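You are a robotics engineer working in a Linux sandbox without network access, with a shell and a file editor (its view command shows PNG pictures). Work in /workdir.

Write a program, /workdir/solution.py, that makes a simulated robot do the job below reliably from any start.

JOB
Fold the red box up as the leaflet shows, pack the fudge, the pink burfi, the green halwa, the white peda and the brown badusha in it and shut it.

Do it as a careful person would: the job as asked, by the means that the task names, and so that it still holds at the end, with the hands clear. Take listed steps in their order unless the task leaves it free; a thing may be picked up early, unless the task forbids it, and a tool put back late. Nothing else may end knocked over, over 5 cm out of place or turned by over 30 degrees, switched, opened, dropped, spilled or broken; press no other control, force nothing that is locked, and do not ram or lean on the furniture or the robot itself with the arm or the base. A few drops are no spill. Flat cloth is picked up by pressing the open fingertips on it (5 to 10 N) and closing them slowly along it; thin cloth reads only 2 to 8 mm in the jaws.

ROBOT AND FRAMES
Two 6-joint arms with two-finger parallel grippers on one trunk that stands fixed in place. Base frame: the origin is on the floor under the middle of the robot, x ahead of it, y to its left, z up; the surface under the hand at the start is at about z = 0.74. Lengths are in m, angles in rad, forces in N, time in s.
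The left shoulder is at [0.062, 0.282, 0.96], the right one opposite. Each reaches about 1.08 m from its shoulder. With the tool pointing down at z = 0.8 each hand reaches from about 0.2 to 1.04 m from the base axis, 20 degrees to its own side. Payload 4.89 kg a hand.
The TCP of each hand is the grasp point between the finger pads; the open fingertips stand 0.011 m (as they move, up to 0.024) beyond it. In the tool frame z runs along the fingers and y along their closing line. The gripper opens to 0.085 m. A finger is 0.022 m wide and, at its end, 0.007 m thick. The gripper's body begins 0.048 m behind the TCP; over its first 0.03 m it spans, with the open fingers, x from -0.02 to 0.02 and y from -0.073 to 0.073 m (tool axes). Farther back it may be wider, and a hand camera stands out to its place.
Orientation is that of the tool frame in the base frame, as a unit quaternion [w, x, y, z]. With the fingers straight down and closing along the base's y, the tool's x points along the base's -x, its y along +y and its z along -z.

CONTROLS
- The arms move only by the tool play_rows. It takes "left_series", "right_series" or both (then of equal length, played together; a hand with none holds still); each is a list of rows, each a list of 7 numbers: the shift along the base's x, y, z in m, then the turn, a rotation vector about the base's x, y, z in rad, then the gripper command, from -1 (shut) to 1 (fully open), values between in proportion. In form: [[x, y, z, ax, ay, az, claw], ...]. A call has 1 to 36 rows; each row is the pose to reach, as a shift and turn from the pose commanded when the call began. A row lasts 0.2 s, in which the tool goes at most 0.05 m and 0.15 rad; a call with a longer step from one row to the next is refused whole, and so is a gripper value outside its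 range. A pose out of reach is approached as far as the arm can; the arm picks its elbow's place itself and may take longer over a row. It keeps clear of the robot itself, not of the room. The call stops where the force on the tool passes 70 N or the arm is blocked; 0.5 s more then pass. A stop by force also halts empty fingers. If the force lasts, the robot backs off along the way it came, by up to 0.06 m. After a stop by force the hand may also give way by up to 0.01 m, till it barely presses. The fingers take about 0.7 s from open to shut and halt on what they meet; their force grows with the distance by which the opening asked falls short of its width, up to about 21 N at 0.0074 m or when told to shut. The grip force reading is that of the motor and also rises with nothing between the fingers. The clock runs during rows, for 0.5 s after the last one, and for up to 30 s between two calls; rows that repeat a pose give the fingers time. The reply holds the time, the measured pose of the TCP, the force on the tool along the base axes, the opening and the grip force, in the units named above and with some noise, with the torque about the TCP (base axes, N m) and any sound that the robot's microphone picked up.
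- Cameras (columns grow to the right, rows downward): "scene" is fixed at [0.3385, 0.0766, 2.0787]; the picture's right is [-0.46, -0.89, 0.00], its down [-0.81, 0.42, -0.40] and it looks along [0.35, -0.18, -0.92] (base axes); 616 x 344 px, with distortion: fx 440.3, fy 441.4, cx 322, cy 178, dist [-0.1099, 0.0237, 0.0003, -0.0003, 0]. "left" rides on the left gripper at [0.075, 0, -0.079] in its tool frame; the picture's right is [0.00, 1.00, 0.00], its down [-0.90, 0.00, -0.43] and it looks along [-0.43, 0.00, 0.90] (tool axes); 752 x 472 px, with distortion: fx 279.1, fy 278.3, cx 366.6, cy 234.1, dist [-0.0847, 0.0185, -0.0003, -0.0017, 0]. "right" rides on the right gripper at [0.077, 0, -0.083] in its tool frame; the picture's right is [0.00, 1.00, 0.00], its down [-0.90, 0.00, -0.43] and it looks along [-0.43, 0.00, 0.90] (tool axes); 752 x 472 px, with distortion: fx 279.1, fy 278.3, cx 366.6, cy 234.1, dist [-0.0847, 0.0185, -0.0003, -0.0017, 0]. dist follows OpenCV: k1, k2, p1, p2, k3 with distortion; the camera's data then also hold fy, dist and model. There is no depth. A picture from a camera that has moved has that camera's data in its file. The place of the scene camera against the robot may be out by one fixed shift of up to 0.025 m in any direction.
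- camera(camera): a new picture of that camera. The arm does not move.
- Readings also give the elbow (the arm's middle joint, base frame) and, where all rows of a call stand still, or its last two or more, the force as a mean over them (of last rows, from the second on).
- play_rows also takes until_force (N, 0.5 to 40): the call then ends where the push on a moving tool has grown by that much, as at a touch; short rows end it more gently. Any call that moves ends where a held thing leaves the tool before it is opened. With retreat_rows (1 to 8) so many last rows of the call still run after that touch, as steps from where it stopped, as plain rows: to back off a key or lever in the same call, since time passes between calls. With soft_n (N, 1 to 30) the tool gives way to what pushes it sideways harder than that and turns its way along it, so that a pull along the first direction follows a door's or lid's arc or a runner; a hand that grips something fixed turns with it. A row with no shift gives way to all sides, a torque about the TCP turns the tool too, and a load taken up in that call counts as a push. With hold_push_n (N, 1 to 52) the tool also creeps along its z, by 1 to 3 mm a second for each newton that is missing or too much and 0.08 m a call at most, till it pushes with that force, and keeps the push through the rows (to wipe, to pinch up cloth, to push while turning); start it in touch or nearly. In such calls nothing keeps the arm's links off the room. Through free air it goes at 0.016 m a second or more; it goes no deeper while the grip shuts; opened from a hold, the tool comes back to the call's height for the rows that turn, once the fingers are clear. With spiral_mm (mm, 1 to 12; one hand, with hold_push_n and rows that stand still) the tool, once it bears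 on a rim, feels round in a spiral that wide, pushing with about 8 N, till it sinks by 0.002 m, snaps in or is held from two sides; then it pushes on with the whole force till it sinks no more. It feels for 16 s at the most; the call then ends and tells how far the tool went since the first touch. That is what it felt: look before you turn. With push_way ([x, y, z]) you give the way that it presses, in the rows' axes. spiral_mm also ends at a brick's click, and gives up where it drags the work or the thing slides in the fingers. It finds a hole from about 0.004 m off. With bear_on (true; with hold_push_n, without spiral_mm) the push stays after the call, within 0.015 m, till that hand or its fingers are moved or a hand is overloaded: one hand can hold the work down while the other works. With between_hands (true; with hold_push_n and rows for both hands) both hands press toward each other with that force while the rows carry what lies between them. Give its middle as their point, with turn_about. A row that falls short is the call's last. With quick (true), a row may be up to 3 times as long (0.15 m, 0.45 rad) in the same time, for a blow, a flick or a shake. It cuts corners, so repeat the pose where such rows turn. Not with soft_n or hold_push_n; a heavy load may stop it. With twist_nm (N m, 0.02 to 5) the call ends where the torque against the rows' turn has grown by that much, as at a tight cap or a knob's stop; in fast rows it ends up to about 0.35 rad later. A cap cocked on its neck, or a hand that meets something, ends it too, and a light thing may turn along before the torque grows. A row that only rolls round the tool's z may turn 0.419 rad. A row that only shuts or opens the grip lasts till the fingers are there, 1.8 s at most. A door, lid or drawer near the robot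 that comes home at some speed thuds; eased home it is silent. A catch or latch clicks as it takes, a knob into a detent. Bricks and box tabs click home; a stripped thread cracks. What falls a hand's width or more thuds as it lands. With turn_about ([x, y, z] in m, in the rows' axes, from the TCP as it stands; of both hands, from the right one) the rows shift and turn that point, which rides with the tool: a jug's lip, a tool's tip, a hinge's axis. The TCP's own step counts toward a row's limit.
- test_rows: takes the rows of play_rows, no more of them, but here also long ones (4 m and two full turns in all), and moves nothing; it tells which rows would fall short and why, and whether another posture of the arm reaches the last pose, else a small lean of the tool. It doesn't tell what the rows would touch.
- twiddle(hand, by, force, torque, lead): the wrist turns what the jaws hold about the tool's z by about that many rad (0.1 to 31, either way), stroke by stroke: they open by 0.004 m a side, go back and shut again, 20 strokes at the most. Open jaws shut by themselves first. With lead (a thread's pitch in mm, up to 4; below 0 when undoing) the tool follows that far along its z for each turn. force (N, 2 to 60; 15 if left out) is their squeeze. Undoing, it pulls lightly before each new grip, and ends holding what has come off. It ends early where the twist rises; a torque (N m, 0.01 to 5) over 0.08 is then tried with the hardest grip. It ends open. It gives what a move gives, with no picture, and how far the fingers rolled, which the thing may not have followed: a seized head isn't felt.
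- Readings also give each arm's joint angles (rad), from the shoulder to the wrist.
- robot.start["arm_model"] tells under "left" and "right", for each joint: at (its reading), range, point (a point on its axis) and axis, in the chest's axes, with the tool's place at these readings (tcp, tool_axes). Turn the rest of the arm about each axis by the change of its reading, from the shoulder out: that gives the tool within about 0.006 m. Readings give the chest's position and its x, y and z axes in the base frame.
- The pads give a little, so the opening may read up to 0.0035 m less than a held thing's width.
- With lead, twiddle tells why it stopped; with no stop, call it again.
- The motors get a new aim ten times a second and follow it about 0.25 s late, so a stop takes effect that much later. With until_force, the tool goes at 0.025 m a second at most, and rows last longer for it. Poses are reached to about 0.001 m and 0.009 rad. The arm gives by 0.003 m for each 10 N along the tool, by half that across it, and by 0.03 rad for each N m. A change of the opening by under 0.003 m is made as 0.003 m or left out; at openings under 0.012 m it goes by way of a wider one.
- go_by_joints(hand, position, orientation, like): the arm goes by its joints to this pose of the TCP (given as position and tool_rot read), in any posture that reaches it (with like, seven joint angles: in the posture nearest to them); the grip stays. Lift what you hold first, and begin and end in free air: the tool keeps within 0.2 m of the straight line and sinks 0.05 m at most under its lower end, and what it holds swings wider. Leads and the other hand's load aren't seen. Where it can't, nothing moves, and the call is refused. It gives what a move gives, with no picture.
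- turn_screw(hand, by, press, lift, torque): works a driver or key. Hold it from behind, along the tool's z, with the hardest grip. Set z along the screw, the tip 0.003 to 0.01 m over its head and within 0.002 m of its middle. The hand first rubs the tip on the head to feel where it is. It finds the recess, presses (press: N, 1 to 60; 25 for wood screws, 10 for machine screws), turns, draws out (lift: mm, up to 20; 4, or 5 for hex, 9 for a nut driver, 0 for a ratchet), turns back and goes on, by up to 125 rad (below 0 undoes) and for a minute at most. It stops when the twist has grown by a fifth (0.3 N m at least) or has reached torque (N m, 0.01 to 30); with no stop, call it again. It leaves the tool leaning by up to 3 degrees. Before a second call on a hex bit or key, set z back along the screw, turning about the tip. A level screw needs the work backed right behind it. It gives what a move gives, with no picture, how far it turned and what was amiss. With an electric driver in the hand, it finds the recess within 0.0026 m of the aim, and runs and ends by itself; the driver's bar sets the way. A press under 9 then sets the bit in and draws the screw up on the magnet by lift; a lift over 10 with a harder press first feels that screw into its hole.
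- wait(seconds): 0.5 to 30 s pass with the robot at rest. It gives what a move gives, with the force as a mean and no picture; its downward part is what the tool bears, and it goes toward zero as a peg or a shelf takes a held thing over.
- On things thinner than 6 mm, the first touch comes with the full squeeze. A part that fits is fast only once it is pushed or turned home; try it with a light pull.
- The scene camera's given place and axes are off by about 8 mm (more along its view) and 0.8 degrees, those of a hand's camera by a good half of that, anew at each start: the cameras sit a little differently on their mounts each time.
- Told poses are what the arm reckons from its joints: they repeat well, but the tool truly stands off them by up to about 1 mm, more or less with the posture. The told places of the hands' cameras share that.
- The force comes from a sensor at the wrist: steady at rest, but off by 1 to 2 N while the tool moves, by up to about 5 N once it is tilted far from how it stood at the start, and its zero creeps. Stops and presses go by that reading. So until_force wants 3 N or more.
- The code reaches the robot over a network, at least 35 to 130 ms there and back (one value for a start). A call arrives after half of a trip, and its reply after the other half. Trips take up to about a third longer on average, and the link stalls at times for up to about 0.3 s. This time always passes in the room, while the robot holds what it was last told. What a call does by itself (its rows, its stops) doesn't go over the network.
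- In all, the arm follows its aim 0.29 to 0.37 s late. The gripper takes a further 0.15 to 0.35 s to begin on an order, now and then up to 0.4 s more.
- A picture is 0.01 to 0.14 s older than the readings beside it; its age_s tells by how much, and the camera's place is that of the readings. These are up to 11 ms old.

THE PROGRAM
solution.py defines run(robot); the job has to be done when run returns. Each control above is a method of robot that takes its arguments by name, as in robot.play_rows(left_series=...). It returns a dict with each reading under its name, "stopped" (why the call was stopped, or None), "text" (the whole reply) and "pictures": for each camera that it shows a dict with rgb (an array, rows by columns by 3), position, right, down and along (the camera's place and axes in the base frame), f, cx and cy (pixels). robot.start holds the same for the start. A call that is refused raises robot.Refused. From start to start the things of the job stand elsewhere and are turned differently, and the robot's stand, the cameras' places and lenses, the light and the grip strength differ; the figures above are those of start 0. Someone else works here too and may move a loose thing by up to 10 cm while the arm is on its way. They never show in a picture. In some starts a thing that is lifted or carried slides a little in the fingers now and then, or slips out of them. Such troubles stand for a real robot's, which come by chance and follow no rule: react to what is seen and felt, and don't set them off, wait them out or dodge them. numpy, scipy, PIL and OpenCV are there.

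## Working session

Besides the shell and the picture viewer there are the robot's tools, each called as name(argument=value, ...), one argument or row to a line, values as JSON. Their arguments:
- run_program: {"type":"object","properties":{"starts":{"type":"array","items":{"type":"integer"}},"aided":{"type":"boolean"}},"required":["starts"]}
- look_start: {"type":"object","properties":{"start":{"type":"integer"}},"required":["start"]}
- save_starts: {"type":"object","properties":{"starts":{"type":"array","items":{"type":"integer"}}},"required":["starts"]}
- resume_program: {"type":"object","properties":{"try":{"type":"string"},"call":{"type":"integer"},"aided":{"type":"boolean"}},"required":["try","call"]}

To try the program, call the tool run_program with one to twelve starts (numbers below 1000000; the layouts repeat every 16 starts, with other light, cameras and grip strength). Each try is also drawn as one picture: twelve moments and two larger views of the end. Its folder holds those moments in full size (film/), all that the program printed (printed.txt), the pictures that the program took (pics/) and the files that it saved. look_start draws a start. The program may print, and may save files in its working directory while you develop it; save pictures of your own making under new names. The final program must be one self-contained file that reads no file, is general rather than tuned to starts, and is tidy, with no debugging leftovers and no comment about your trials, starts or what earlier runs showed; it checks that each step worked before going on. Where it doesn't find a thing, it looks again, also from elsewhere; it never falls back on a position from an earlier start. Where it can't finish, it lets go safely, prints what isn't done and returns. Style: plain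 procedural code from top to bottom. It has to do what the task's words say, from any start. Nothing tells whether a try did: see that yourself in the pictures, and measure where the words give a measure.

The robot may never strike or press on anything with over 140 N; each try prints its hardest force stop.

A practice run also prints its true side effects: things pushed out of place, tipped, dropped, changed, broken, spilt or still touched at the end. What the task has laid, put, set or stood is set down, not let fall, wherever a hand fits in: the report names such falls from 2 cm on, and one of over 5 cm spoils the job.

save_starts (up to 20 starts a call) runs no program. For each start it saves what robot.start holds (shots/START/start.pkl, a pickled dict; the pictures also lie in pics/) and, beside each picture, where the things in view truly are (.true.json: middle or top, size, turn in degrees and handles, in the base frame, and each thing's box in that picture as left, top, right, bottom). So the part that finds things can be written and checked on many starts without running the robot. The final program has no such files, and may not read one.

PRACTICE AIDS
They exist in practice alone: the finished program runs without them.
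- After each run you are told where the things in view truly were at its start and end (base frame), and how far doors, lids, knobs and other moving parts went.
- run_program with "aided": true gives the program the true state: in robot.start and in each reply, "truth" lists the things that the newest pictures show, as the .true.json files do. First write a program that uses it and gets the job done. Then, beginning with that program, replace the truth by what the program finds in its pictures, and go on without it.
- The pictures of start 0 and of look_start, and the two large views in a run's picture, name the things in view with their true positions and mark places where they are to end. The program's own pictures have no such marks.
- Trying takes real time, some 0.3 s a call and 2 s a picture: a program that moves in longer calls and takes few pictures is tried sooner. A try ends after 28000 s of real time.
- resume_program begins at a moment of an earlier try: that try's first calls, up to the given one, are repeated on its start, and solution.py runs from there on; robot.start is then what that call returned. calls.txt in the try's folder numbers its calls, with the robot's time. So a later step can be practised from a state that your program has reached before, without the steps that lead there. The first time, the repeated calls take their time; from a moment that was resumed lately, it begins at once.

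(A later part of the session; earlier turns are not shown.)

```bash
cd /workdir && cat src/30_fold.py
```

```text
# ---------------------------------------------------------------- folding

SHUT = -1


def persist(step, *arguments):
    """Do a step, which raises Trouble where it has not worked. After trouble let go, look and try it again."""
    for tries_left in (3, 2, 1, 0):
        try:
            return step(*arguments)
        except Trouble:
            if not tries_left:
                raise
            stand_back()
            look(*bent_creases())


def expect(name, angle, least):
    """Look whether the crease that was just bent, to spring back to `angle`, stands at `least` degrees or more."""
    world["bends"][name] = angle
    overlook(name, u=200.0 if PANELS[name][0] == "lid" else 60.0)
    if world["bends"][name] < least:
        raise Trouble(f"the {name} stands at only {world['bends'][name]:.0f} degrees")


def leaning_in(hand, spot, least):
    """The pose with the shut fingertips just over a spot of the card, leaning to the shoulder as far as need be."""
    toward = SHOULDERS[hand] - on_box([*spot, 0])
    for lean in range(least, 41, 5):
        axes = attitude(180, lean, np.degrees(np.arctan2(toward[1], toward[0])), 0)
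        pose = tips_at([*spot, 10 + tip_drop(axes)], axes)
        if spare_reach(hand, above(pose, 110)) > 0.03:
            break
    return pose


def slide_blank():
    """Drag the blank to its working place with one hand pressing on each end, unless it lies there."""
    for again in range(5):
        goal, start = world["place"], world["box"]
        if apart(start, goal) < 12 + 3 * again:
            return
        if world["holding"]:
            let_go()
        spots = {"left": (-162, 0), "right": max([(215, 0), (215, 50), (215, -50), (150, 50), (150, -50)],
                                                 key=lambda spot: min(off_edge(on_box([*spot, 0])), 0.04))}
        poses = {"left": leaning_in("left", spots["left"], 25), "right": leaning_in("right", spots["right"], 10)}
        play({hand: [above(world[hand], 110), above(poses[hand], 110)] for hand in HANDS})
        look()
        if apart(start, world["box"]) > 15:
            continue
        for hand in HANDS:
            go(hand, poses[hand])
            if not feel(hand, -UP, 16):
                raise Trouble("no card under the sliding hand")
        look()
        held = {hand: tips(hand) * [1, 1, 0] for hand in HANDS}
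        if any(np.hypot(*(held[hand][:2] - spots[hand])) > 20 for hand in HANDS):
            raise Trouble("the blank was moved")
        routes = {hand: [world[hand]] * 3 + [(world[hand][0] + on_box(held[hand], box) - on_box(held[hand]), *world[hand][1:])
                                             for box in way_round(goal, BLANK)] for hand in HANDS}
        play(routes, step=12, hold_push_n=7, push_way=push_way(-UP))
        play({hand: [shifted(hand, UP * 40), shifted(hand, UP * 110)] for hand in HANDS}, step=20)
        world["box"] = goal
        look()
    if apart(world["box"], world["place"]) > 35:
        raise Trouble("the blank does not slide to its working place")


def lay_out():
    duties = [("right", tips_at([55, 152, 30], attitude(-90))), ("right", tips_at([-85, 118, 85], attitude(0))),
              ("left", tips_at([-60, 0, 80], rolling_axes(0))), ("left", tips_at([-50, 0, 110], attitude(-90, 35, 200)))]
    world["place"] = best_place(duties, [(-148, 148, 150), (-240, 340, 88)], np.arange(0.155, 0.11, -0.01), -0.19)
    slide_blank()
    calibrate()


def hold(hand, spot, axes, newtons=45.0):
    """Set the shut fingers on the card at `spot` and leave them pressing on it, unless they are there."""
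    if world["holding"] == (hand, spot):
        return
    let_go()
    reach_for(hand, tips_at([*spot, 9 + tip_drop(axes)], axes))
    if not feel(hand, -UP, 14):
        raise Trouble("no card under the holding hand")
    bear_down(hand, newtons)
    world["holding"] = hand, spot
    look()
    if np.hypot(*(tips(hand)[:2] - spot)) > 15:
        raise Trouble("the box was moved")


def let_go():
    if world["holding"]:
        let_up(world["holding"][0])
    if world["pinching"]:
        set_jaws("left", 30)
        let_up("left", 60)
    world.update(holding=None, pinching=False)


def raise_edge(hand, hinge, out, length, axes, top=45.0, newtons=18.0):
    """Bend a flat flap up by `top` degrees by the friction of the fingers' back, pressed against its edge.

    The flap's crease runs through `hinge` (u, v), and it lies `length` mm from there toward the azimuth `out`.
    """
    hinge, way = np.array([*hinge, 0.0]), heading(out)
    beside = hinge + way * (length + 10) + UP * tip_drop(axes)
    travel(hand, tips_at(beside + UP * 6, axes))
    if not feel(hand, -UP, 9, 3):
        move(hand, tips_at(beside - UP, axes), step=3)
    level = world[hand][0][2] - 0.0005
    feel(hand, -way, 9, 3)
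    low = np.array([*world[hand][0][:2], level]), *world[hand][1:]
    move(hand, *[low] * 5, hold_push_n=newtons, push_way=push_way(-way - 0.1 * UP))
    angles = np.linspace(0, top, int(top / 10) + 2)
    for low, high in zip(angles, angles[1:]):
        if np.linalg.norm(force(hand)) < 0.5 * newtons:
            break
        middle = (low + high) / 2
        chord = (UP * cos(middle) - way * sin(middle)) * length * np.radians(high - low)
        move(hand, shifted(hand, chord), step=np.linalg.norm(chord) / 5, hold_push_n=newtons,
             push_way=push_way(-way * cos(middle) - UP * sin(middle)))
    move(hand, shifted(hand, way * (length * (1 - cos(top)) + 20)), step=8)


def over_fold(name, hinge, out, length, axes, end):
    """Sweep a raised flap over with the narrow side of the fingers, so far that it springs back to upright."""
    hinge, way = np.array([*hinge, 1.5]), heading(out)
    travel("right", tips_at(hinge + way * (length + 20) + UP * 4, axes), 65)
    if world["bends"][name] < 30:
        world["bends"][name] = 20.0
        if not feel("right", -way, length * 0.3 + 9, 3):
            raise Trouble(f"the {name} did not come up")
        hinge = hinge + way * ((tips("right") - hinge) @ way - 11 - length * cos(20))
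    route = []
    for angle in np.arange(20, 90, 7):
        across = length * cos(angle) + 11 - np.interp(angle, [20, 60], [2.0, -1.0])
        route.append(hinge + way * across + UP * max(1.5, length * sin(angle) - np.interp(angle, [20, 50], [15, 10])))
    for angle in np.linspace(90, end, 11):
        radius = length - 9
        corner = way * (radius * cos(angle) + 6.5 * sin(angle)) + UP * (radius * sin(angle) - 6.5 * cos(angle))
        route.append(hinge + corner + way * 6 - UP * 5)
    work("right", *[tips_at(point, axes) for point in route], step=8)
    back = route[:-12:-2] + [route[-11] + way * 25]
    move("right", *[tips_at(point, axes) for point in back], tips_at(back[-1] + UP * 40, axes), step=12)


def fold_side(side):
    name = SIDES[side] + " side"
    slide_blank()
    hold("left", (-50, 0), attitude(-90, 35, 200))
    if world["bends"][name] < 12:
        raise_edge("right", (10, 76.5 * side), 90 * side, 51, attitude(0))
    over_fold(name, (55, 76.5 * side), 90 * side, 51, attitude(-90), 158)
    world["bends"].update({f"{SIDES[side]} {end} ear": -13.0 for end in ENDS.values()})
    expect(name, 72.0, 58)


def fold_ear(end, side):
    """Sweep the ear at this end (-1 front, 1 back) of this side (-1 near, 1 far) round into the box."""
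    slide_blank()
    if end > 0:
        hold("left", (-50, 0), attitude(-90, 35, 200))
    else:
        hold("left", (-170, -45 * side), attitude(-90, 25, 195), 35)
    hinge, axes = np.array([78.5 * end, 76.5 * side, 20.0]), attitude(-90 if end > 0 else 0)
    route = [hinge + 40 * np.array([end * cos(angle), -side * sin(angle), 0]) for angle in np.linspace(-85, 145, 17)]
    travel("right", tips_at(route[0], axes), 85)
    work("right", *[tips_at(point, axes) for point in route], step=10)
    back = route[-2:7:-2]
    move("right", *[tips_at(point, axes) for point in back], tips_at(back[-1] + UP * 55, axes), step=15)
    expect(f"{SIDES[side]} {ENDS[end]} ear", 78.0, 55)


def rolling_axes(lean, back=24.0):
    """The left hand over the front wall: its jaws lie across the wall, and it leans by `lean` to the front."""
    return turn(box_axes()[:, 1], -lean) @ attitude(-90, back, -90)


def rolling_pose(wall, top, inner, lean, slack, lever=31.0):
    """The pose in which one finger bears on the inner wall, when the front wall, the wall top and the inner wall
    have risen by these angles from the table. The other finger stands `slack` mm outside the front wall."""
    def forward(angle):
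        return np.array([-cos(angle), 0, sin(angle)])

    hinge = np.array([-81.9, 0, 1.5])
    creases = np.cumsum([hinge + 50.9 * forward(wall), 6.9 * forward(top)], axis=0)
    normal, outward, across, shank = forward(inner - 90), forward(wall - 90), forward(180 - lean), forward(90 - lean)
    corners = [across * a + shank * b for a, b in ((0, 0), (6.5, 0), (13, 6.5))]
    pad = creases[1] + lever * forward(inner) + normal * (1.5 - min(normal @ corner for corner in corners))
    snug = max(*((pad - creases) @ across + 2), ((pad - hinge) @ outward - 2) / (across @ outward))
    opening = 0.0 if slack < 0 else float(np.clip(snug + slack, 0, 48))
    axes = rolling_axes(lean)
    return tips_at(pad - across * opening / 2 + UP * tip_drop(rolling_axes(0)), axes, opening)


def staged(stages):
    stages = np.array(stages, float)
    return [rolling_pose(*[np.interp(at, range(len(stages)), column) for column in stages.T])
            for at in np.arange(0, len(stages) - 0.9, 0.5)]


def raise_front():
    """Lift the inner wall off the table, and push the front wall up by it so that its crease takes a set."""
    slide_blank()
    if not world["holding"] or world["holding"][0] == "left":
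        let_go()
        travel("left", tips_at([-215, 0, 110], rolling_axes(0)))
    hold("right", (50, 15), attitude(0, 15, 0), 40)
    if world["bends"]["inner wall"] < 12:
        raise_edge("left", (-137, 0), 180, 51.5, rolling_axes(0), 56)
    go("left", shifted("left", [-20, 0, 0]), tips_at([-215, 0, 10], rolling_axes(30)))
    route = staged([(6, 14, 60, 30, SHUT), (25, 36, 88, 28, SHUT), (50, 61, 113, 25, SHUT), (72, 83, 135, 20, SHUT),
                    (82, 93, 145, 20, SHUT)])
    work("left", tips_at([-187, 0, 9], rolling_axes(30)), *route, step=6)
    work("left", *route[-3:1:-2], step=8)
    go("left", shifted("left", [-25, 0, 0]), rolling_pose(40, 42, 68, 30, 30))
    let_go()
    expect("front wall", 45.0, 25)
    world["bends"]["inner wall"] = 26.0


def roll_front():
    """Stand the front wall up, roll the inner wall over the ears and pinch it down.

    The open right hand presses on both back ears meanwhile, which pulls the sides upright and holds the box.
    """
    reach_for("right", tips_at([84, 0, 70], attitude(0), FULL_OPEN))
    if not feel("right", -UP, 32, 7):
        raise Trouble("no back ears under the holding hand")
    bear_down("right", 18)
    world["holding"] = "right", "ears"
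    world["bends"].update({"near side": 90.0, "far side": 90.0})
    look()
    route = staged([(40, 42, 68, 30, 30), (55, 65, 112, 30, 25), (75, 86, 140, 30, 20), (89, 101, 160, 30, 16),
                    (91, 104, 180, 30, 7), (91, 104, 195, 27, 2), (91, 105, 212, 20, 0), (90, 110, 232, 10, 0),
                    (90, 140, 252, 4, 0), (90, 180, 270, 0, 0)])
    if np.linalg.norm(world["left"][0] - route[0][0]) > 0.015:
        travel("left", route[0], 125)
    world["heard"] = ""
    work("left", *route, step=3, swing=2.5)
    set_jaws("left", 0)
    set_jaws("left", 15)
    work("left", tips_at([-78.5, -4, 11], rolling_axes(0), 15), step=4)
    set_jaws("left", 0)
    if not 7 < opening_of("left") < 12:
        raise Trouble("the inner wall did not roll over")
    world["pinching"] = True
    world["bends"].update({"front wall": 90.0, "wall top": 84.0, "inner wall": 96.0, "near front ear": 90.0, "far front ear": 90.0})
    world["locked"] += ["front wall", "wall top", "inner wall", "near front ear", "far front ear"]
    let_up("right", 65)
    world["holding"] = None


def click_front():
    """Press the wall's top down beside the pinching hand, and loosen the pinch, till both tabs click into their slots."""
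    pinch_front()
    look()
    for v, newtons in ((45, 25), (55, 32), (32, 40)):
        if world["heard"].count("click") >= 2:
            break
        travel("right", tips_at([tips("left")[0] - 0.3, v, 68], attitude(0, 30, 20)))
        if not feel("right", -UP, 16):
            raise Trouble("no wall top under the pressing hand")
        bear_down("right", newtons)
        for opening in (14, 0, 40):
            set_jaws("left", opening)
        let_up("right", 65)
        set_jaws("left", 0)
    if "click" not in world["heard"]:
        raise Trouble("the inner wall's tabs did not click home")


def pinch_front():
    """Take hold of the finished front wall with the left hand, unless it holds it."""
    if not world["pinching"]:
        let_go()
        park("right")
        reach_for("left", tips_at([-78.5, 0, 14], rolling_axes(0), 30))
        set_jaws("left", 0)
        world["pinching"] = True
        look()
    if not 7 < opening_of("left") < 12 or abs(tips("left")[0] + 78.5) > 6:
        raise Trouble("the left hand has missed the front wall")


BOX = [(-85, 85, 80), (85, 330, 115)]


def drag_box():
    """Draw the box to its working place by its front wall, unless it stands there."""
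    for _ in range(3):
        if apart(world["box"], world["place"]) < 20:
            return
        pinch_front()
        work("left", *[follow(world["left"], world["box"], box) for box in way_round(world["place"], BOX)], step=12, swing=2)
        world["box"] = world["place"]
        look()
    raise Trouble("the box does not come to its working place")


def bring_over():
    """Bring the box to where the left hand reaches its lid, and can pack it."""
    duties = [("left", tips_at([165, 0, 110], attitude(-90, 25, 220))), ("left", tips_at([0, 45, 70], attitude(-90, 20, -90))),
              ("right", tips_at([240, 135, 110], attitude(-90, 12, 0))), ("right", tips_at([46, 75, 75], attitude(0)))]
    views = overlook(u=200)
    note_tray(views)
    world["place"] = best_place(duties, [(-115, 85, 110), (85, 360, 145)], np.arange(0.145, 0.08, -0.01), -0.05)
    drag_box()


def hold_lid():
    drag_box()
    if not world["holding"]:
        park("right")
    lean = 20 if spare_reach("left", tips_at([165, 0, 110], attitude(-90, 20, 220))) > 0.025 else 27
    hold("left", (165, 0), attitude(-90, lean, 220))


def fold_wing(side):
    name = SIDES[side] + " wing"
    hold_lid()
    if world["bends"][name] < 12:
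        raise_edge("right", (235, 72 * side), 90 * side, 42.5, attitude(0, 10, 0))
    over_fold(name, (240, 72 * side), 90 * side, 42, attitude(-90, 12, 0), 178)
    expect(name, 91.0, 82)


def fold_flap():
    """The flap is bent only half way: its spring against the front wall is what keeps the lid shut."""
    hold_lid()
    if world["bends"]["flap"] < 12:
        raise_edge("right", (285, 0), 0, 42.5, attitude(-90))
    over_fold("flap", (285, 0), 0, 42.5, attitude(0), 100)
    expect("flap", 52.0, 38)


def crimp_ear(side):
    """Squeeze a back ear against its side, so that it no longer springs out over the back wall."""
    def jaws(u, outer, opening, z=20):
        return tips_at([u, side * (outer - max(opening, 10) / 2), z], attitude(0), opening)

    drag_box()
    pinch_front()
    route = [jaws(85, 84, 50), jaws(68, 84, 42), jaws(56, 81.5, 30), jaws(48, 79.5, 16)]
    travel("right", jaws(112, 84, 50), 75)
    work("right", *route, *[jaws(46, 79.5, 0)] * 2, step=5)
    squeezed = 5.5 < opening_of("right") < 12
    work("right", *route[::-1], jaws(100, 84, 50), jaws(100, 84, 50, 75), step=8)
    if not squeezed:
        raise Trouble(f"the right hand has missed the {SIDES[side]} back ear")
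    world["bends"][SIDES[side] + " back ear"] = 93.0


def swung(pose, hinge, angle):
    pivot, spin = on_box(hinge), turn(box_axes()[:, 1], -angle)
    return pivot + spin @ (pose[0] - pivot), spin @ pose[1], pose[2]


def raise_back_wall():
    """Swing the lid up by its near wing till the back wall stands against the ears, so that its crease takes a set."""
    drag_box()
    pinch_front()
    axes = attitude(0, 48, 0)
    grip = tips_at([215, -72, 18], axes, 30)
    travel("right", (grip[0] - axes[:, 2] * 0.05, axes, 30), 80)
    go("right", grip)
    set_jaws("right", 0)
    if not 1.5 < opening_of("right") < 5:
        raise Trouble("the right hand has missed the lid's wing")
    route = [(swung(world["right"], [81.9, 0, 1.5], angle)[0], attitude(0, 48 - min(angle, 0.7 * angle + 4), 0), 0.0)
             for angle in range(5, 91, 5)]
    work("right", *route, step=12)
    work("right", *route[-2:9:-1], step=12)
    set_jaws("right", 30)
    park("right")
    world["bends"].update({"back wall": 33.0, "lid": 1.0})
    let_go()
    look("back wall", "lid")
    if world["bends"]["back wall"] < 20:
        raise Trouble("the back wall did not come up")


def seat_front():
    """Press the front wall's top level again, which rides up a little each time that the wall is pinched."""
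    let_go()
    reach_for("left", tips_at([-77, 0, 66], rolling_axes(0, 15)), 80)
    if not feel("left", -UP, 14):
        raise Trouble("no wall top under the pressing hand")
    bear_down("left", 36)
    let_up("left", 35)
```

```bash
cd /workdir && cat src/40_pack.py src/50_shut.py src/60_run.py; cat mk.sh
```

```text
# ---------------------------------------------------------------- packing

SLOTS = {  # name: u and v in the box, the azimuth of the hand's camera there, and how far the hand may lean that way
    "fudge": (1, -2, -90, 36),
    "pink burfi": (52, 0, 180, 26),
    "green halwa": (-47, 0, 180, 8),
    "white peda": (2, -43, -90, 10),
    "brown badusha": (2, 42, -90, 26),
}
FLOOR = 3.0
GIVE = {"fudge": 0.5}  # mm for each newton of grip


def sweet_pose(name, place, camera, lean, opening):
    """The pose that has the jaws round a sweet that lies on `place`. `camera` is an azimuth of the base frame."""
    axes = attitude(camera, lean, camera, 0)
    middle = place + UP * (SWEETS[name][2] / 2 + lean / 15) / 1000
    return middle - axes[:, 2] * (tip_reach(SWEETS[name][0]) - 0.005), axes, SWEETS[name][0] + opening


def lying_at(name):
    x, y, _ = world["sweets"][name]
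    return np.array([x, y, world["table"] + TRAY_TOP / 1000])


def slot_pose(name, lean):
    u, v, side, most = SLOTS[name]
    return sweet_pose(name, on_box([u, v, FLOOR + 2]), world["box"][2] + side, min(lean, most), 0)


def off_slot(name):
    return np.hypot(*(in_box(lying_at(name))[:2] - SLOTS[name][:2]))


def finger_room(name, camera, lean):
    """How far, in mm, a hand round this sweet stays clear of the other sweets and of the box's walls."""
    others = np.vstack([sweet_outline(other, pose[2]) + lying_at(other) for other, pose in world["sweets"].items()
                        if other != name])
    room = []
    for points, beside, beyond in ((others, 11 + lean / 4, 18), (on_box(RIMS["base"][0] * 0.95), 16 + lean, 38)):
        across, along, _ = np.abs((points - lying_at(name)) @ turn(UP, camera)).T * 1000
        room.append(np.maximum(across - beside, along - SWEETS[name][0] / 2 - beyond).min())
    return min(room)


def plan_grip(name):
    """The hand that is to take this sweet, the azimuth of its camera and its lean."""
    def cost(choice):
        hand, camera, lean = choice
        poses = above(sweet_pose(name, lying_at(name), camera, lean, 0), 45), above(slot_pose(name, lean), 70)
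        shoulder = SHOULDERS[hand] - lying_at(name)
        twist = abs(wrap(camera - np.degrees(np.arctan2(shoulder[1], shoulder[0]))))
        return (sum(max(0, 18 - spare_reach(hand, pose) * 1000) ** 2 for pose in poses) / 2
                + max(0, 12 - finger_room(name, camera, lean)) * 5 + lean * 0.5 + max(0, lean - SLOTS[name][3])
                + twist * 0.1 + max(0, twist - 130) * 10 + 30 * (hand == "right"))

    pitch = 15 if name in ROUND else 90 if SWEETS[name][0] == SWEETS[name][1] else 180
    cameras = world["sweets"][name][2] + 90 + np.arange(0, 360, pitch)
    return min(((hand, camera, lean) for hand in HANDS for camera in cameras for lean in range(0, 37, 3)), key=cost)


def hover_over(name):
    """Bring a hand just above the sweet, and find the sweet from there. Returns the plan for the grip."""
    for _ in range(6):
        start = lying_at(name)
        hand, camera, lean = plan_grip(name)
        park("left" if hand == "right" else "right")
        hover = above(sweet_pose(name, start, camera, lean, 12), 58)
        move(hand, above(world[hand], 75), above(hover, 75 if hand == "left" else 200), hover)
        if find_sweets(take(hand, "scene"), [name]):
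            search_table(name)
            continue
        plan = plan_grip(name)
        if np.linalg.norm(lying_at(name) - start) < 0.012 and plan[0] == hand and abs(wrap(plan[1] - camera)) < 50:
            return plan
    raise Trouble(f"the {name} does not lie still")


def search_table(name):
    stand_back()
    for shift in ([0.06, -0.1, -0.06], [-0.16, 0.06, 0], [0, 0, 0]):
        if not find_sweets(take("left", "right", "scene"), [name], 0.6):
            return
        play({hand: [(world[hand][0] + shift, DOWN, 0.0)] for hand in HANDS})
    raise Trouble(f"the {name} is not to be seen")


def squeeze(hand):
    """The grip force, as the mean of three readings at rest."""
    return np.mean([world["robot"].wait(seconds=0.5)[hand + "_finger_force"] for _ in range(3)])


def holds_sweet(hand):
    return squeeze(hand) > 0.3


def grip_lightly(hand, name):
    """Close on the sweet again and again, each time by little more than 1 mm under the width felt the time before.

    That sets it straight between the pads, and holds it without a dent.
    """
    length = SWEETS[name][0]
    width = length + 2
    for tries in range(10):
        asked = width - 1.15
        set_jaws(hand, asked + 5 + 0.3 * tries)
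        set_jaws(hand, asked)
        newtons = squeeze(hand)
        width = max(length, opening_of(hand) + GIVE.get(name, 0) * newtons)
        straight = asked < length - 0.8 + 0.25 * max(0, tries - 3)
        if straight and newtons > (0.55 if name in GIVE else 1.8):
            return
    raise Trouble(f"the fingers have missed the {name}")


def set_down(hand, pose):
    """Lower the sweet in this hand toward the pose till it rests, and let it go."""
    pose = (*pose[:2], world[hand][2])
    move(hand, above(world[hand], 70), above(pose, 70), above(pose, 30), step=15, loaded=True)
    move(hand, pose, step=1.5, until_force=3)
    set_jaws(hand, pose[2] + 8)
    world["taken from"] = None
    move(hand, above(world[hand], 75), step=15)


def pack_sweet(name):
    """Take a sweet, carry it low over the table, lift it over the wall and set it down in its place in the box."""
    drag_box()
    let_go()
    hand, camera, lean = hover_over(name)
    if np.abs(in_box(lying_at(name))[:2]).max() < 66 and (off_slot(name) < 12 or finger_room(name, camera, lean) < 0):
        return
    grip = sweet_pose(name, lying_at(name), camera, lean, 12)
    go(hand, above(grip, 58))
    if move(hand, grip, step=5, until_force=4) and np.linalg.norm(measured(hand)[0] - grip[0]) > 0.004:
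        raise Trouble(f"the fingers met something beside the {name}")
    grip_lightly(hand, name)
    world["taken from"] = hand, world[hand]
    low, high = above(world[hand], 42), above((*slot_pose(name, lean)[:2], world[hand][2]), 70)
    parts = [part for part in np.linspace(0, 1, 21)
             if np.abs(in_box(low[0] + low[1][:, 2] * 0.02 + (high[0] - low[0]) * part)[:2]).max() > 165]
    outside = low[0] + (high[0] - low[0]) * [1, 1, 0] * max(parts, default=0), *low[1:]
    if move(hand, low, outside, above(outside, 70), high, step=20, loaded=True) or not holds_sweet(hand):
        world["sweets"][name] = (*on_box(tips(hand))[:2], world["sweets"][name][2])
        raise Trouble(f"the {name} slipped out of the fingers")
    start = world["box"]
    look()
    if apart(start, world["box"]) > 15 or not world["taken from"]:
        raise Trouble("the box was moved")
    set_down(hand, slot_pose(name, lean))
    world["sweets"][name] = (*on_box([*SLOTS[name][:2], 0])[:2], world["box"][2] + SLOTS[name][2] + 90)
    if find_sweets(take("left", "right", "scene"), [name], 0.025):
        raise Trouble(f"the {name} is not in its place in the box")


# ---------------------------------------------------------------- shutting

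LID_HINGE = np.array([85.5, 0.0, 52.3])


def sweep_lid():
    """Push the back wall up and the lid two thirds over, against the left hand in front of the box."""
    reach_for("left", tips_at([-90, 0, 25], rolling_axes(50, 15)), 90)
    route = [tips_at(ray(angle) * 204.5 + [93, 0, -16.5], attitude(0)) for angle in range(15, 91, 5)]
    for angle in range(10, 61, 5):
        axes, normal = attitude(0, np.interp(angle, [10, 55], [0, 40]), 0), ray(angle)
        touch = [81.9, 0, 52.4] + ray(90 + angle) * np.interp(angle, [10, 60], [135, 80]) + normal * 1.5
        route.append(tips_at(touch + normal * tip_drop(axes, box_axes() @ normal), axes))
    travel("right", tips_at([325, 0, 40], attitude(0)), 200)
    work("right", *route[:19], step=10)
    if move("right", *route[19:], step=5, until_force=12):
        raise Trouble("the lid's wings do not go into the box")
    world["bends"].update({"back wall": 90.0, "lid": 58.0})


def corner_pose(lid, flap, clear=0.0):
    """The left hand with one pad on the lid and one on its flap, when the lid points at the elevation `lid`
    and the flap is bent by `flap`."""
    crease = LID_HINGE + 152 * ray(lid)
    on_lid = crease - 30 * ray(lid) + 1.5 * ray(lid - 90)
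    on_flap = crease + 22 * ray(lid + flap) + 1.5 * ray(lid + flap - 90)
    span = on_lid - on_flap
    axes = rolling_axes(np.degrees(np.arctan2(span[2], span[0])), 15)
    middle = (on_lid + on_flap) / 2 + UP * (tip_drop(rolling_axes(0, 15)) + clear)
    return tips_at(middle, axes, float(np.linalg.norm(span)))


def tuck_flap():
    """Take the lid over with the left hand, bend its flap in behind the front wall and press it home.

    The right hand stands behind the back wall meanwhile, so that the box can't give way.
    """
    go("left", shifted("left", [-45, 0, 0]), shifted("left", [-45, 0, 120]), corner_pose(150, 50, 30))
    look("lid")
    work("left", corner_pose(150, 50, 30), corner_pose(150, 50), corner_pose(154, 55), step=6)
    axes = attitude(0, 25, 0)
    stop = np.array([86.2 + tip_drop(axes, box_axes()[:, 0]), 0, 34])
    go("right", shifted("right", [40, 0, 15]), tips_at(stop + [25, 0, 50], axes), tips_at(stop + [25, 0, 0], axes))
    work("right", tips_at(stop, axes), step=4)
    stages = (155, 65), (156, 75), (157, 85), (158, 95), (159, 103), (163, 103), (167, 103)
    work("left", *[corner_pose(lid, flap) for lid, flap in stages], step=2)
    on_lid = LID_HINGE + 122 * ray(167) + 1.5 * ray(77)
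    work("left", *[tips_at(on_lid - 20 * ray(lean) + UP * 1.7, rolling_axes(lean, 15), 40) for lean in (25, 15, 5, -3)], step=5)
    feel("left", -UP, 32, 9)
    home = tips("left")[2] < 62
    let_up("left", 70)
    go("right", shifted("right", [30, 0, 0]), shifted("right", [30, 0, 100]))
    if not home:
        raise Trouble("the lid's flap did not go in behind the front wall")


def shut_lid():
    drag_box()
    let_go()
    park("right")
    sweep_lid()
    tuck_flap()
    world["bends"].update({"back wall": 88.0, "lid": 92.0, "flap": 87.0})
    stand_back()
    look("back wall", "lid")
    if world["bends"]["back wall"] + world["bends"]["lid"] < 172:
        raise Trouble("the lid does not stay shut")


# ---------------------------------------------------------------- the job

STEPS = [
    ("laying the blank out", lay_out),
    *[(f"folding the {SIDES[side]} side", fold_side, side) for side in SIDES],
    *[(f"folding the {SIDES[side]} {ENDS[end]} ear", fold_ear, end, side) for end, side in ((1, -1), (1, 1), (-1, 1), (-1, -1))],
    ("raising the front wall", raise_front),
    ("rolling the inner wall over", roll_front),
    ("locking the inner wall", click_front),
    ("drawing the box to the tray", bring_over),
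    *[(f"folding the lid's {SIDES[side]} wing", fold_wing, side) for side in SIDES],
    ("folding the lid's flap", fold_flap),
    *[(f"setting the {SIDES[side]} back ear", crimp_ear, side) for side in SIDES],
    ("raising the back wall", raise_back_wall),
    ("pressing the front wall home", seat_front),
    *[(f"packing the {name}", pack_sweet, name) for name in SWEETS],
    ("shutting the lid", shut_lid),
]


def run(robot):
    world.update({"robot": robot, "reply": robot.start, "table": TABLE_Z, "heard": "", "white": {},
                  "holding": None, "pinching": False, "taken from": None,
                  "mounts": {camera: np.zeros(6) for camera in (*HANDS, "scene")},
                  "bends": dict.fromkeys(PANELS, 0.0), "locked": ["base"]})
    world.update({hand: (*measured(hand), FULL_OPEN) for hand in HANDS})
    to_do = list(STEPS)
    try:
        survey()
        while to_do:
            persist(*to_do[0][1:])
            to_do.pop(0)
        print("The box is folded, packed and shut.")
    except (Trouble, robot.Refused) as trouble:
        print(f"Stopped, since {trouble}. Not done: {', '.join(step[0] for step in to_do)}.")
        stand_back()
#!/bin/bash
cd /workdir
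if [ "$1" = final ]; then cat src/*.py > solution.py; else cat src/*.py dev/wrap.py dev/state.py dev/exp.py > solution.py; fi
python3 -m py_compile solution.py && wc -l solution.py
```

```bash
cd /workdir && cat dev/wrap.py | head -120; grep -h "SQ" runs/054_start*/printed.txt | head -150
```

```text
# ================= development wrapper =================
import pickle, sys
np.set_printoptions(suppress=True, linewidth=200)
TRUE = {}
SHORTN = {'right side': 'RS', 'left side': 'LS', 'right front ear': 'RFE', 'left front ear': 'LFE', 'right back ear': 'RBE', 'left back ear': 'LBE',
          'front wall': 'FW', 'wall top': 'WT', 'inner wall': 'IW', 'back wall': 'BW', 'lid': 'LID', 'lid flap': 'FLAP', 'right lid wing': 'RW', 'left lid wing': 'LW'}
LOG = []
class Spy:
    def __init__(s, robot):
        s.r = robot; s.start = robot.start; s.Refused = robot.Refused; s.n = OFFSET; s.shown = {}
        s.take(robot.start)
    def take(s, r):
        for t in r.get('truth', []): TRUE[t['name']] = t
    def __getattr__(s, name):
        f = getattr(s.r, name)
        def call(**kw):
            r = f(**kw); s.n += 1; s.take(r)
            fr = sys._getframe(1); names = []
            while fr and fr.f_code.co_name != 'run':
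                if fr.f_code.co_name not in ('play', 'move', 'go', 'work', '<listcomp>'): names.append(fr.f_code.co_name)
                fr = fr.f_back
            line = '%d t%.0f %s ' % (s.n, r.get('clock', 0), '<'.join(names[:2]))
            if name == 'camera':
                pickle.dump(dict(pic=r['pictures'][kw['camera']], truth=r.get('truth'), box=world.get('box'), reply={k: v for k, v in world['reply'].items() if k not in ('pictures', 'truth')}, by=names), open('c%03d.pkl' % s.n, 'wb'))
                line += 'CAM ' + kw['camera'] + ' '
            elif 'box' in world:
                for h in HANDS:
                    if h + '_series' in kw or name == 'wait':
                        w, x, y, z = r[h + '_tool_rot']; A = Rotation.from_quat([x, y, z, w]).as_matrix()
                        p = in_box(np.array(r[h + '_position']) + A[:, 2] * tip_reach(r[h + '_grip_width'] * 1000))
                        line += '%s(%.1f %.1f %.1f) F(%.1f %.1f %.1f) ' % (h[0], *p, *(box_axes().T @ r[h + '_ft_force']))
                        if r[h + '_grip_width'] > 0.001: line += 'w%.1f g%.1f ' % (r[h + '_grip_width'] * 1000, r[h + '_finger_force'])
            for t in r.get('truth', []):
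                if t['name'] == 'red box' and 'box' in world: v = '(%.0f %.0f %.0f y%.0f t%.0f)' % (*in_box(t['centre']), wrap(t['yaw'] + 90 - world['box'][2]), t['tilt']); k = 'box'
                elif 'now' in t: v = '%d' % round(t['now']); k = SHORTN.get(t['name'][8:], t['name'])
                else: continue
                if s.shown.get(k, '0') != v: line += '%s=%s ' % (k, v); s.shown[k] = v
            extra = [l for l in r['text'].split('\n') if not l.startswith(('left_', 'right_', 'chest', 'clock', 'truth', 'pictures', 'taken')) and 'joints allow' not in l]
            line += ' '.join(extra).replace('the force on the tool changed by as much as was asked; the commanded pose now lies on the row\'s line, as far along as the tool got', 'touch').replace('stopped in row', 'STOP')[:170]
            if name == 'play_rows' or '=' in line: open('log.txt', 'a').write(line + '\n')
            return r
        return call

def see(*cams):
    for c in cams: world['robot'].camera(camera=c)

def angles():
    print({SHORTN[k[8:]]: round(t['now']) for k, t in TRUE.items() if 'now' in t and k[8:] in SHORTN})

MINE = {'near side': 'right side', 'far side': 'left side', 'near front ear': 'right front ear', 'far front ear': 'left front ear', 'near back ear': 'right back ear', 'far back ear': 'left back ear',
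        'flap': 'lid flap', 'near wing': 'right lid wing', 'far wing': 'left lid wing'}
def note(*a): open('log.txt', 'a').write(' '.join(map(str, a)) + '\n')
_look, _fit_box, _sees_box, _stand_back = look, fit_box, sees_box, stand_back
DBG = {}
def fit_box(*a, **k):
    r = _fit_box(*a, **k); DBG['count'] = r[2]; return r
def sees_box(views, box, bends):
    frames = panel_frames(box, bends)
    inside = np.concatenate([view["box"][silhouette(view, frames) > 0] for view in views])
    DBG['share'] = (inside < 0).sum() / max(1, (inside > 0).sum()); ok = _sees_box(views, box, bends)
    if not ok: note('  !! sees_box fails', DBG, np.round(box, 3))
    return ok
def look(*creases):
    views = _look(*creases); line = '  LOOK n%d s%.3f ' % (DBG['count'], DBG['share'])
    if 'red box' in TRUE:
        t = TRUE['red box']; line += 'err(%.1f %.1f y%.1f) ' % (*in_box(t['centre'])[:2], wrap(t['yaw'] + 90 - world['box'][2]))
    for n, a in world['bends'].items():
        t = TRUE.get('red box ' + MINE.get(n, n))
        if n == 'base': continue
        if n in creases or (t and 'now' in t and abs(t['now'] - a) > 8): line += '%s %.0f/%s ' % (SHORTN[MINE.get(n, n)], a, t and round(t['now']))
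    note(line); save_world(); return views
def save_world():
    pickle.dump({k: v for k, v in world.items() if k not in ('robot', 'reply')}, open('w%03d.pkl' % world['robot'].n, 'wb'))
def stand_back():
    e = sys.exc_info()[1]
    if e: note('  !! TROUBLE', e)
    _stand_back()
_find_sweets = find_sweets
def find_sweets(views, names, *a):
    r = _find_sweets(views, names, *a); line = '  SWEET '
    for n in names:
        p, t = world['sweets'][n], TRUE.get(n)
        if n in r: line += n + ' NONE '
        elif t: line += '%s err(%.1f %.1f y%.0f) at(%.0f %.0f %.0f t%.0f) ' % (n[-5:], (p[0] - t['centre'][0]) * 1000, (p[1] - t['centre'][1]) * 1000, 0 if n in ROUND else wrap(p[2] - t['yaw'], 90), *in_box(t['centre']), t['tilt'])
    note(line); save_world(); return r

_squeeze = squeeze
def squeeze(hand):
    f = _squeeze(hand); note('  SQ %.1f>%.1f/%.1f' % (world[hand][2], opening_of(hand), f)); return f
_persist, _run = persist, run
import time
def persist(step, *a):
    world['step'] = [t[1:] for t in STEPS].index((step, *a)); save_world()
    note('STEP', world['step'], step.__name__, *a, 'call', world['robot'].n, 'cpu %.0f' % time.process_time())
    try: _persist(step, *a)
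    except Trouble as e:
        note('  !! FAILED', e); raise
    if world['step'] >= LAST: world['step'] += 1; save_world(); note('STEP', world['step'], 'end call', world['robot'].n); angles(); raise Done
class Done(Exception): pass
def run(robot):
    robot = Spy(robot)
    try:
        if STATE is None: return _run(robot)
        world.update(pickle.loads(STATE), robot=robot, reply=robot.start)
        if 'left_position' not in robot.start: world['reply'] = robot.wait(seconds=0.5)
        patch()
        try:
            for t in STEPS[world['step']:]: persist(*t[1:])
        except Trouble as e: print('FAILED', e); stand_back()
    except Done: pass
```

```bash
cd /workdir; cat lg
```

```text
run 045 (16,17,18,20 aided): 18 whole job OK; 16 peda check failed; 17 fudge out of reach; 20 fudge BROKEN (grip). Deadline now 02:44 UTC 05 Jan
FUDGE is the only soft sweet: 0.5mm/N, dents (=broken) when asked ~52.3; keep reading >=54.3. others rigid. peda false positive on table next to box.
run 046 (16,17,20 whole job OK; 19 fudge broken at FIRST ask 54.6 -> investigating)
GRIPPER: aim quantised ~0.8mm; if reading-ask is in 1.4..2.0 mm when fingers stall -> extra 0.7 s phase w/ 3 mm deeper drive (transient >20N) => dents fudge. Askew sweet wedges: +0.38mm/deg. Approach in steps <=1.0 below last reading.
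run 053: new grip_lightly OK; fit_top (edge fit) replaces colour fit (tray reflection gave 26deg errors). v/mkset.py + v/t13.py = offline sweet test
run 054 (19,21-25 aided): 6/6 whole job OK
#!/bin/bash
# lg RUN_START [from [to]] : log of a run ; lg s RUN : short form of all starts of a run
if [ "$1" = s ]; then for d in /workdir/runs/$2_*; do echo "== $d"; grep -E "^  !!|^place|^edge|^note|short|would|heard|passed|blocked" $d/log.txt | cut -c1-${3:-200}; cat $d/printed.txt | tail -5 | cut -c1-400; done; exit; fi
d=$(ls -d /workdir/runs/$1* | tail -1); sed -n "${2:-1},${3:-\$}p" $d/log.txt | cut -c1-170
```

```bash
cd /workdir && for d in runs/054_start*; do echo "== $d"; grep -E "SQ|^STEP (18|19|20|21|22)" $d/log.txt | sed 's/  SQ //; s/STEP [0-9]* pack_sweet /\n/; s/ call.*//' | tr '\n' ' ' | sed 's/  */ /g'; echo; done; echo; grep -h -E "hover_over|pack_sweet" runs/054_start*/log.txt | grep -o -E "w[0-9.]+ g[-0-9.]+" | awk '{print $2}' | sort | uniq -c | sort -k2 | head -30
```

```text
== runs/054_start19
 fudge 56.9>57.2/0.1 56.1>56.4/0.1 55.3>55.6/0.5 54.9>55.6/0.6 54.9>55.6/0.3 pink burfi 36.9>36.8/0.0 35.6>36.0/0.4 34.9>36.0/2.6 34.9>36.0/2.6 green halwa 47.2>47.6/0.0 46.5>46.8/0.2 45.7>46.0/0.2 45.2>46.0/3.0 45.2>46.0/2.9 white peda 39.2>39.6/0.1 38.5>38.8/0.0 37.7>38.8/2.4 37.7>38.8/3.2 37.7>38.8/3.0 37.7>38.8/3.3 brown badusha 46.4>46.4/0.1 45.2>45.6/0.2 44.5>45.6/2.6 44.5>45.6/2.4 
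== runs/054_start21
 fudge 56.9>56.8/0.1 55.7>56.0/0.7 55.2>55.2/1.0 55.2>55.2/0.9 pink burfi 36.9>37.2/0.0 36.0>36.1/0.1 35.0>36.1/2.2 35.0>36.1/1.9 green halwa 47.2>47.6/0.0 46.5>46.8/0.0 45.7>45.9/0.4 45.2>45.9/3.1 45.2>45.9/3.2 white peda 39.2>39.5/0.1 38.4>38.9/0.1 37.8>38.4/2.2 37.2>38.4/3.4 37.2>38.4/3.1 brown badusha 46.4>45.9/0.1 44.8>45.6/0.9 44.5>45.6/3.2 44.5>45.6/3.2 
== runs/054_start22
 fudge 56.9>57.1/0.1 56.0>55.9/0.0 54.9>55.3/1.1 54.9>55.3/0.9 pink burfi 36.9>37.2/0.0 36.0>36.4/0.1 35.2>36.0/1.9 34.9>36.0/3.4 34.9>36.0/3.2 green halwa 47.2>47.6/0.1 46.5>46.7/0.1 45.5>46.1/1.0 45.2>46.1/2.9 45.2>46.1/2.6 white peda 39.2>38.8/0.0 37.7>38.8/2.2 37.7>38.8/3.5 37.7>38.8/4.0 37.7>38.8/3.7 37.7>38.8/3.5 brown badusha 46.4>46.4/0.0 45.2>45.6/0.8 44.5>45.6/3.1 44.5>45.6/2.8 
== runs/054_start23
 fudge 56.9>56.8/0.1 55.7>56.0/0.4 55.0>55.2/1.2 55.0>55.2/1.0 pink burfi 36.9>37.2/0.0 36.0>36.4/0.0 35.2>36.0/2.0 34.9>36.0/2.9 34.9>36.0/2.7 green halwa 47.2>47.6/0.1 46.5>46.8/0.0 45.7>46.4/1.2 45.2>46.4/2.8 45.2>46.0/2.7 white peda 39.2>39.2/0.1 38.0>38.8/2.0 37.7>38.8/2.9 37.7>38.8/3.2 37.7>38.8/3.0 37.7>38.8/3.2 brown badusha 46.4>46.4/0.1 45.2>45.6/0.4 44.5>45.6/2.5 44.5>45.6/2.2 
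== runs/054_start24
 fudge 56.9>56.9/0.0 55.8>56.2/0.7 55.4>56.2/0.2 55.2>55.4/0.9 55.2>55.4/1.0 pink burfi 36.9>37.1/0.1 36.0>36.3/0.0 35.1>35.9/2.1 35.1>35.9/2.1 green halwa 47.2>47.6/0.1 46.5>46.8/0.0 45.7>46.0/0.5 45.2>46.0/3.1 45.2>46.0/3.1 white peda 39.2>39.4/0.0 38.2>38.6/1.8 37.5>38.6/3.4 37.5>38.6/3.4 brown badusha 46.4>46.4/0.1 45.2>45.6/1.1 44.5>45.6/2.9 44.5>45.6/3.2 
== runs/054_start25
 fudge 56.9>57.8/0.0 56.7>56.4/0.1 55.3>55.4/0.5 54.9>55.1/1.5 54.9>55.1/1.5 pink burfi 36.9>37.3/0.1 36.1>36.3/1.3 35.1>36.3/2.7 35.1>36.0/2.2 green halwa 47.2>47.5/0.1 46.4>46.9/0.1 45.8>45.9/0.4 45.2>45.9/3.3 45.2>45.9/3.1 white peda 39.2>39.6/0.0 38.5>38.9/0.4 37.8>38.9/2.5 37.8>38.9/3.8 37.8>38.9/3.6 37.8>38.9/3.9 brown badusha 46.4>46.5/0.0 45.4>45.5/1.1 44.4>45.5/2.8 44.4>45.5/3.1 

     56 g0.0
     66 g0.1
      9 g0.2
      1 g0.5
      1 g0.6
      1 g0.7
      4 g0.9
      2 g1.0
      1 g1.1
      2 g1.2
      1 g1.3
      3 g1.4
      1 g1.5
      1 g1.7
      1 g1.8
      2 g1.9
      2 g2.0
      3 g2.1
      1 g2.3
      2 g2.4
      2 g2.5
      9 g2.6
      8 g2.7
      4 g2.8
      1 g2.9
      6 g3.0
      4 g3.1
      7 g3.2
      4 g3.3
      4 g3.5
```

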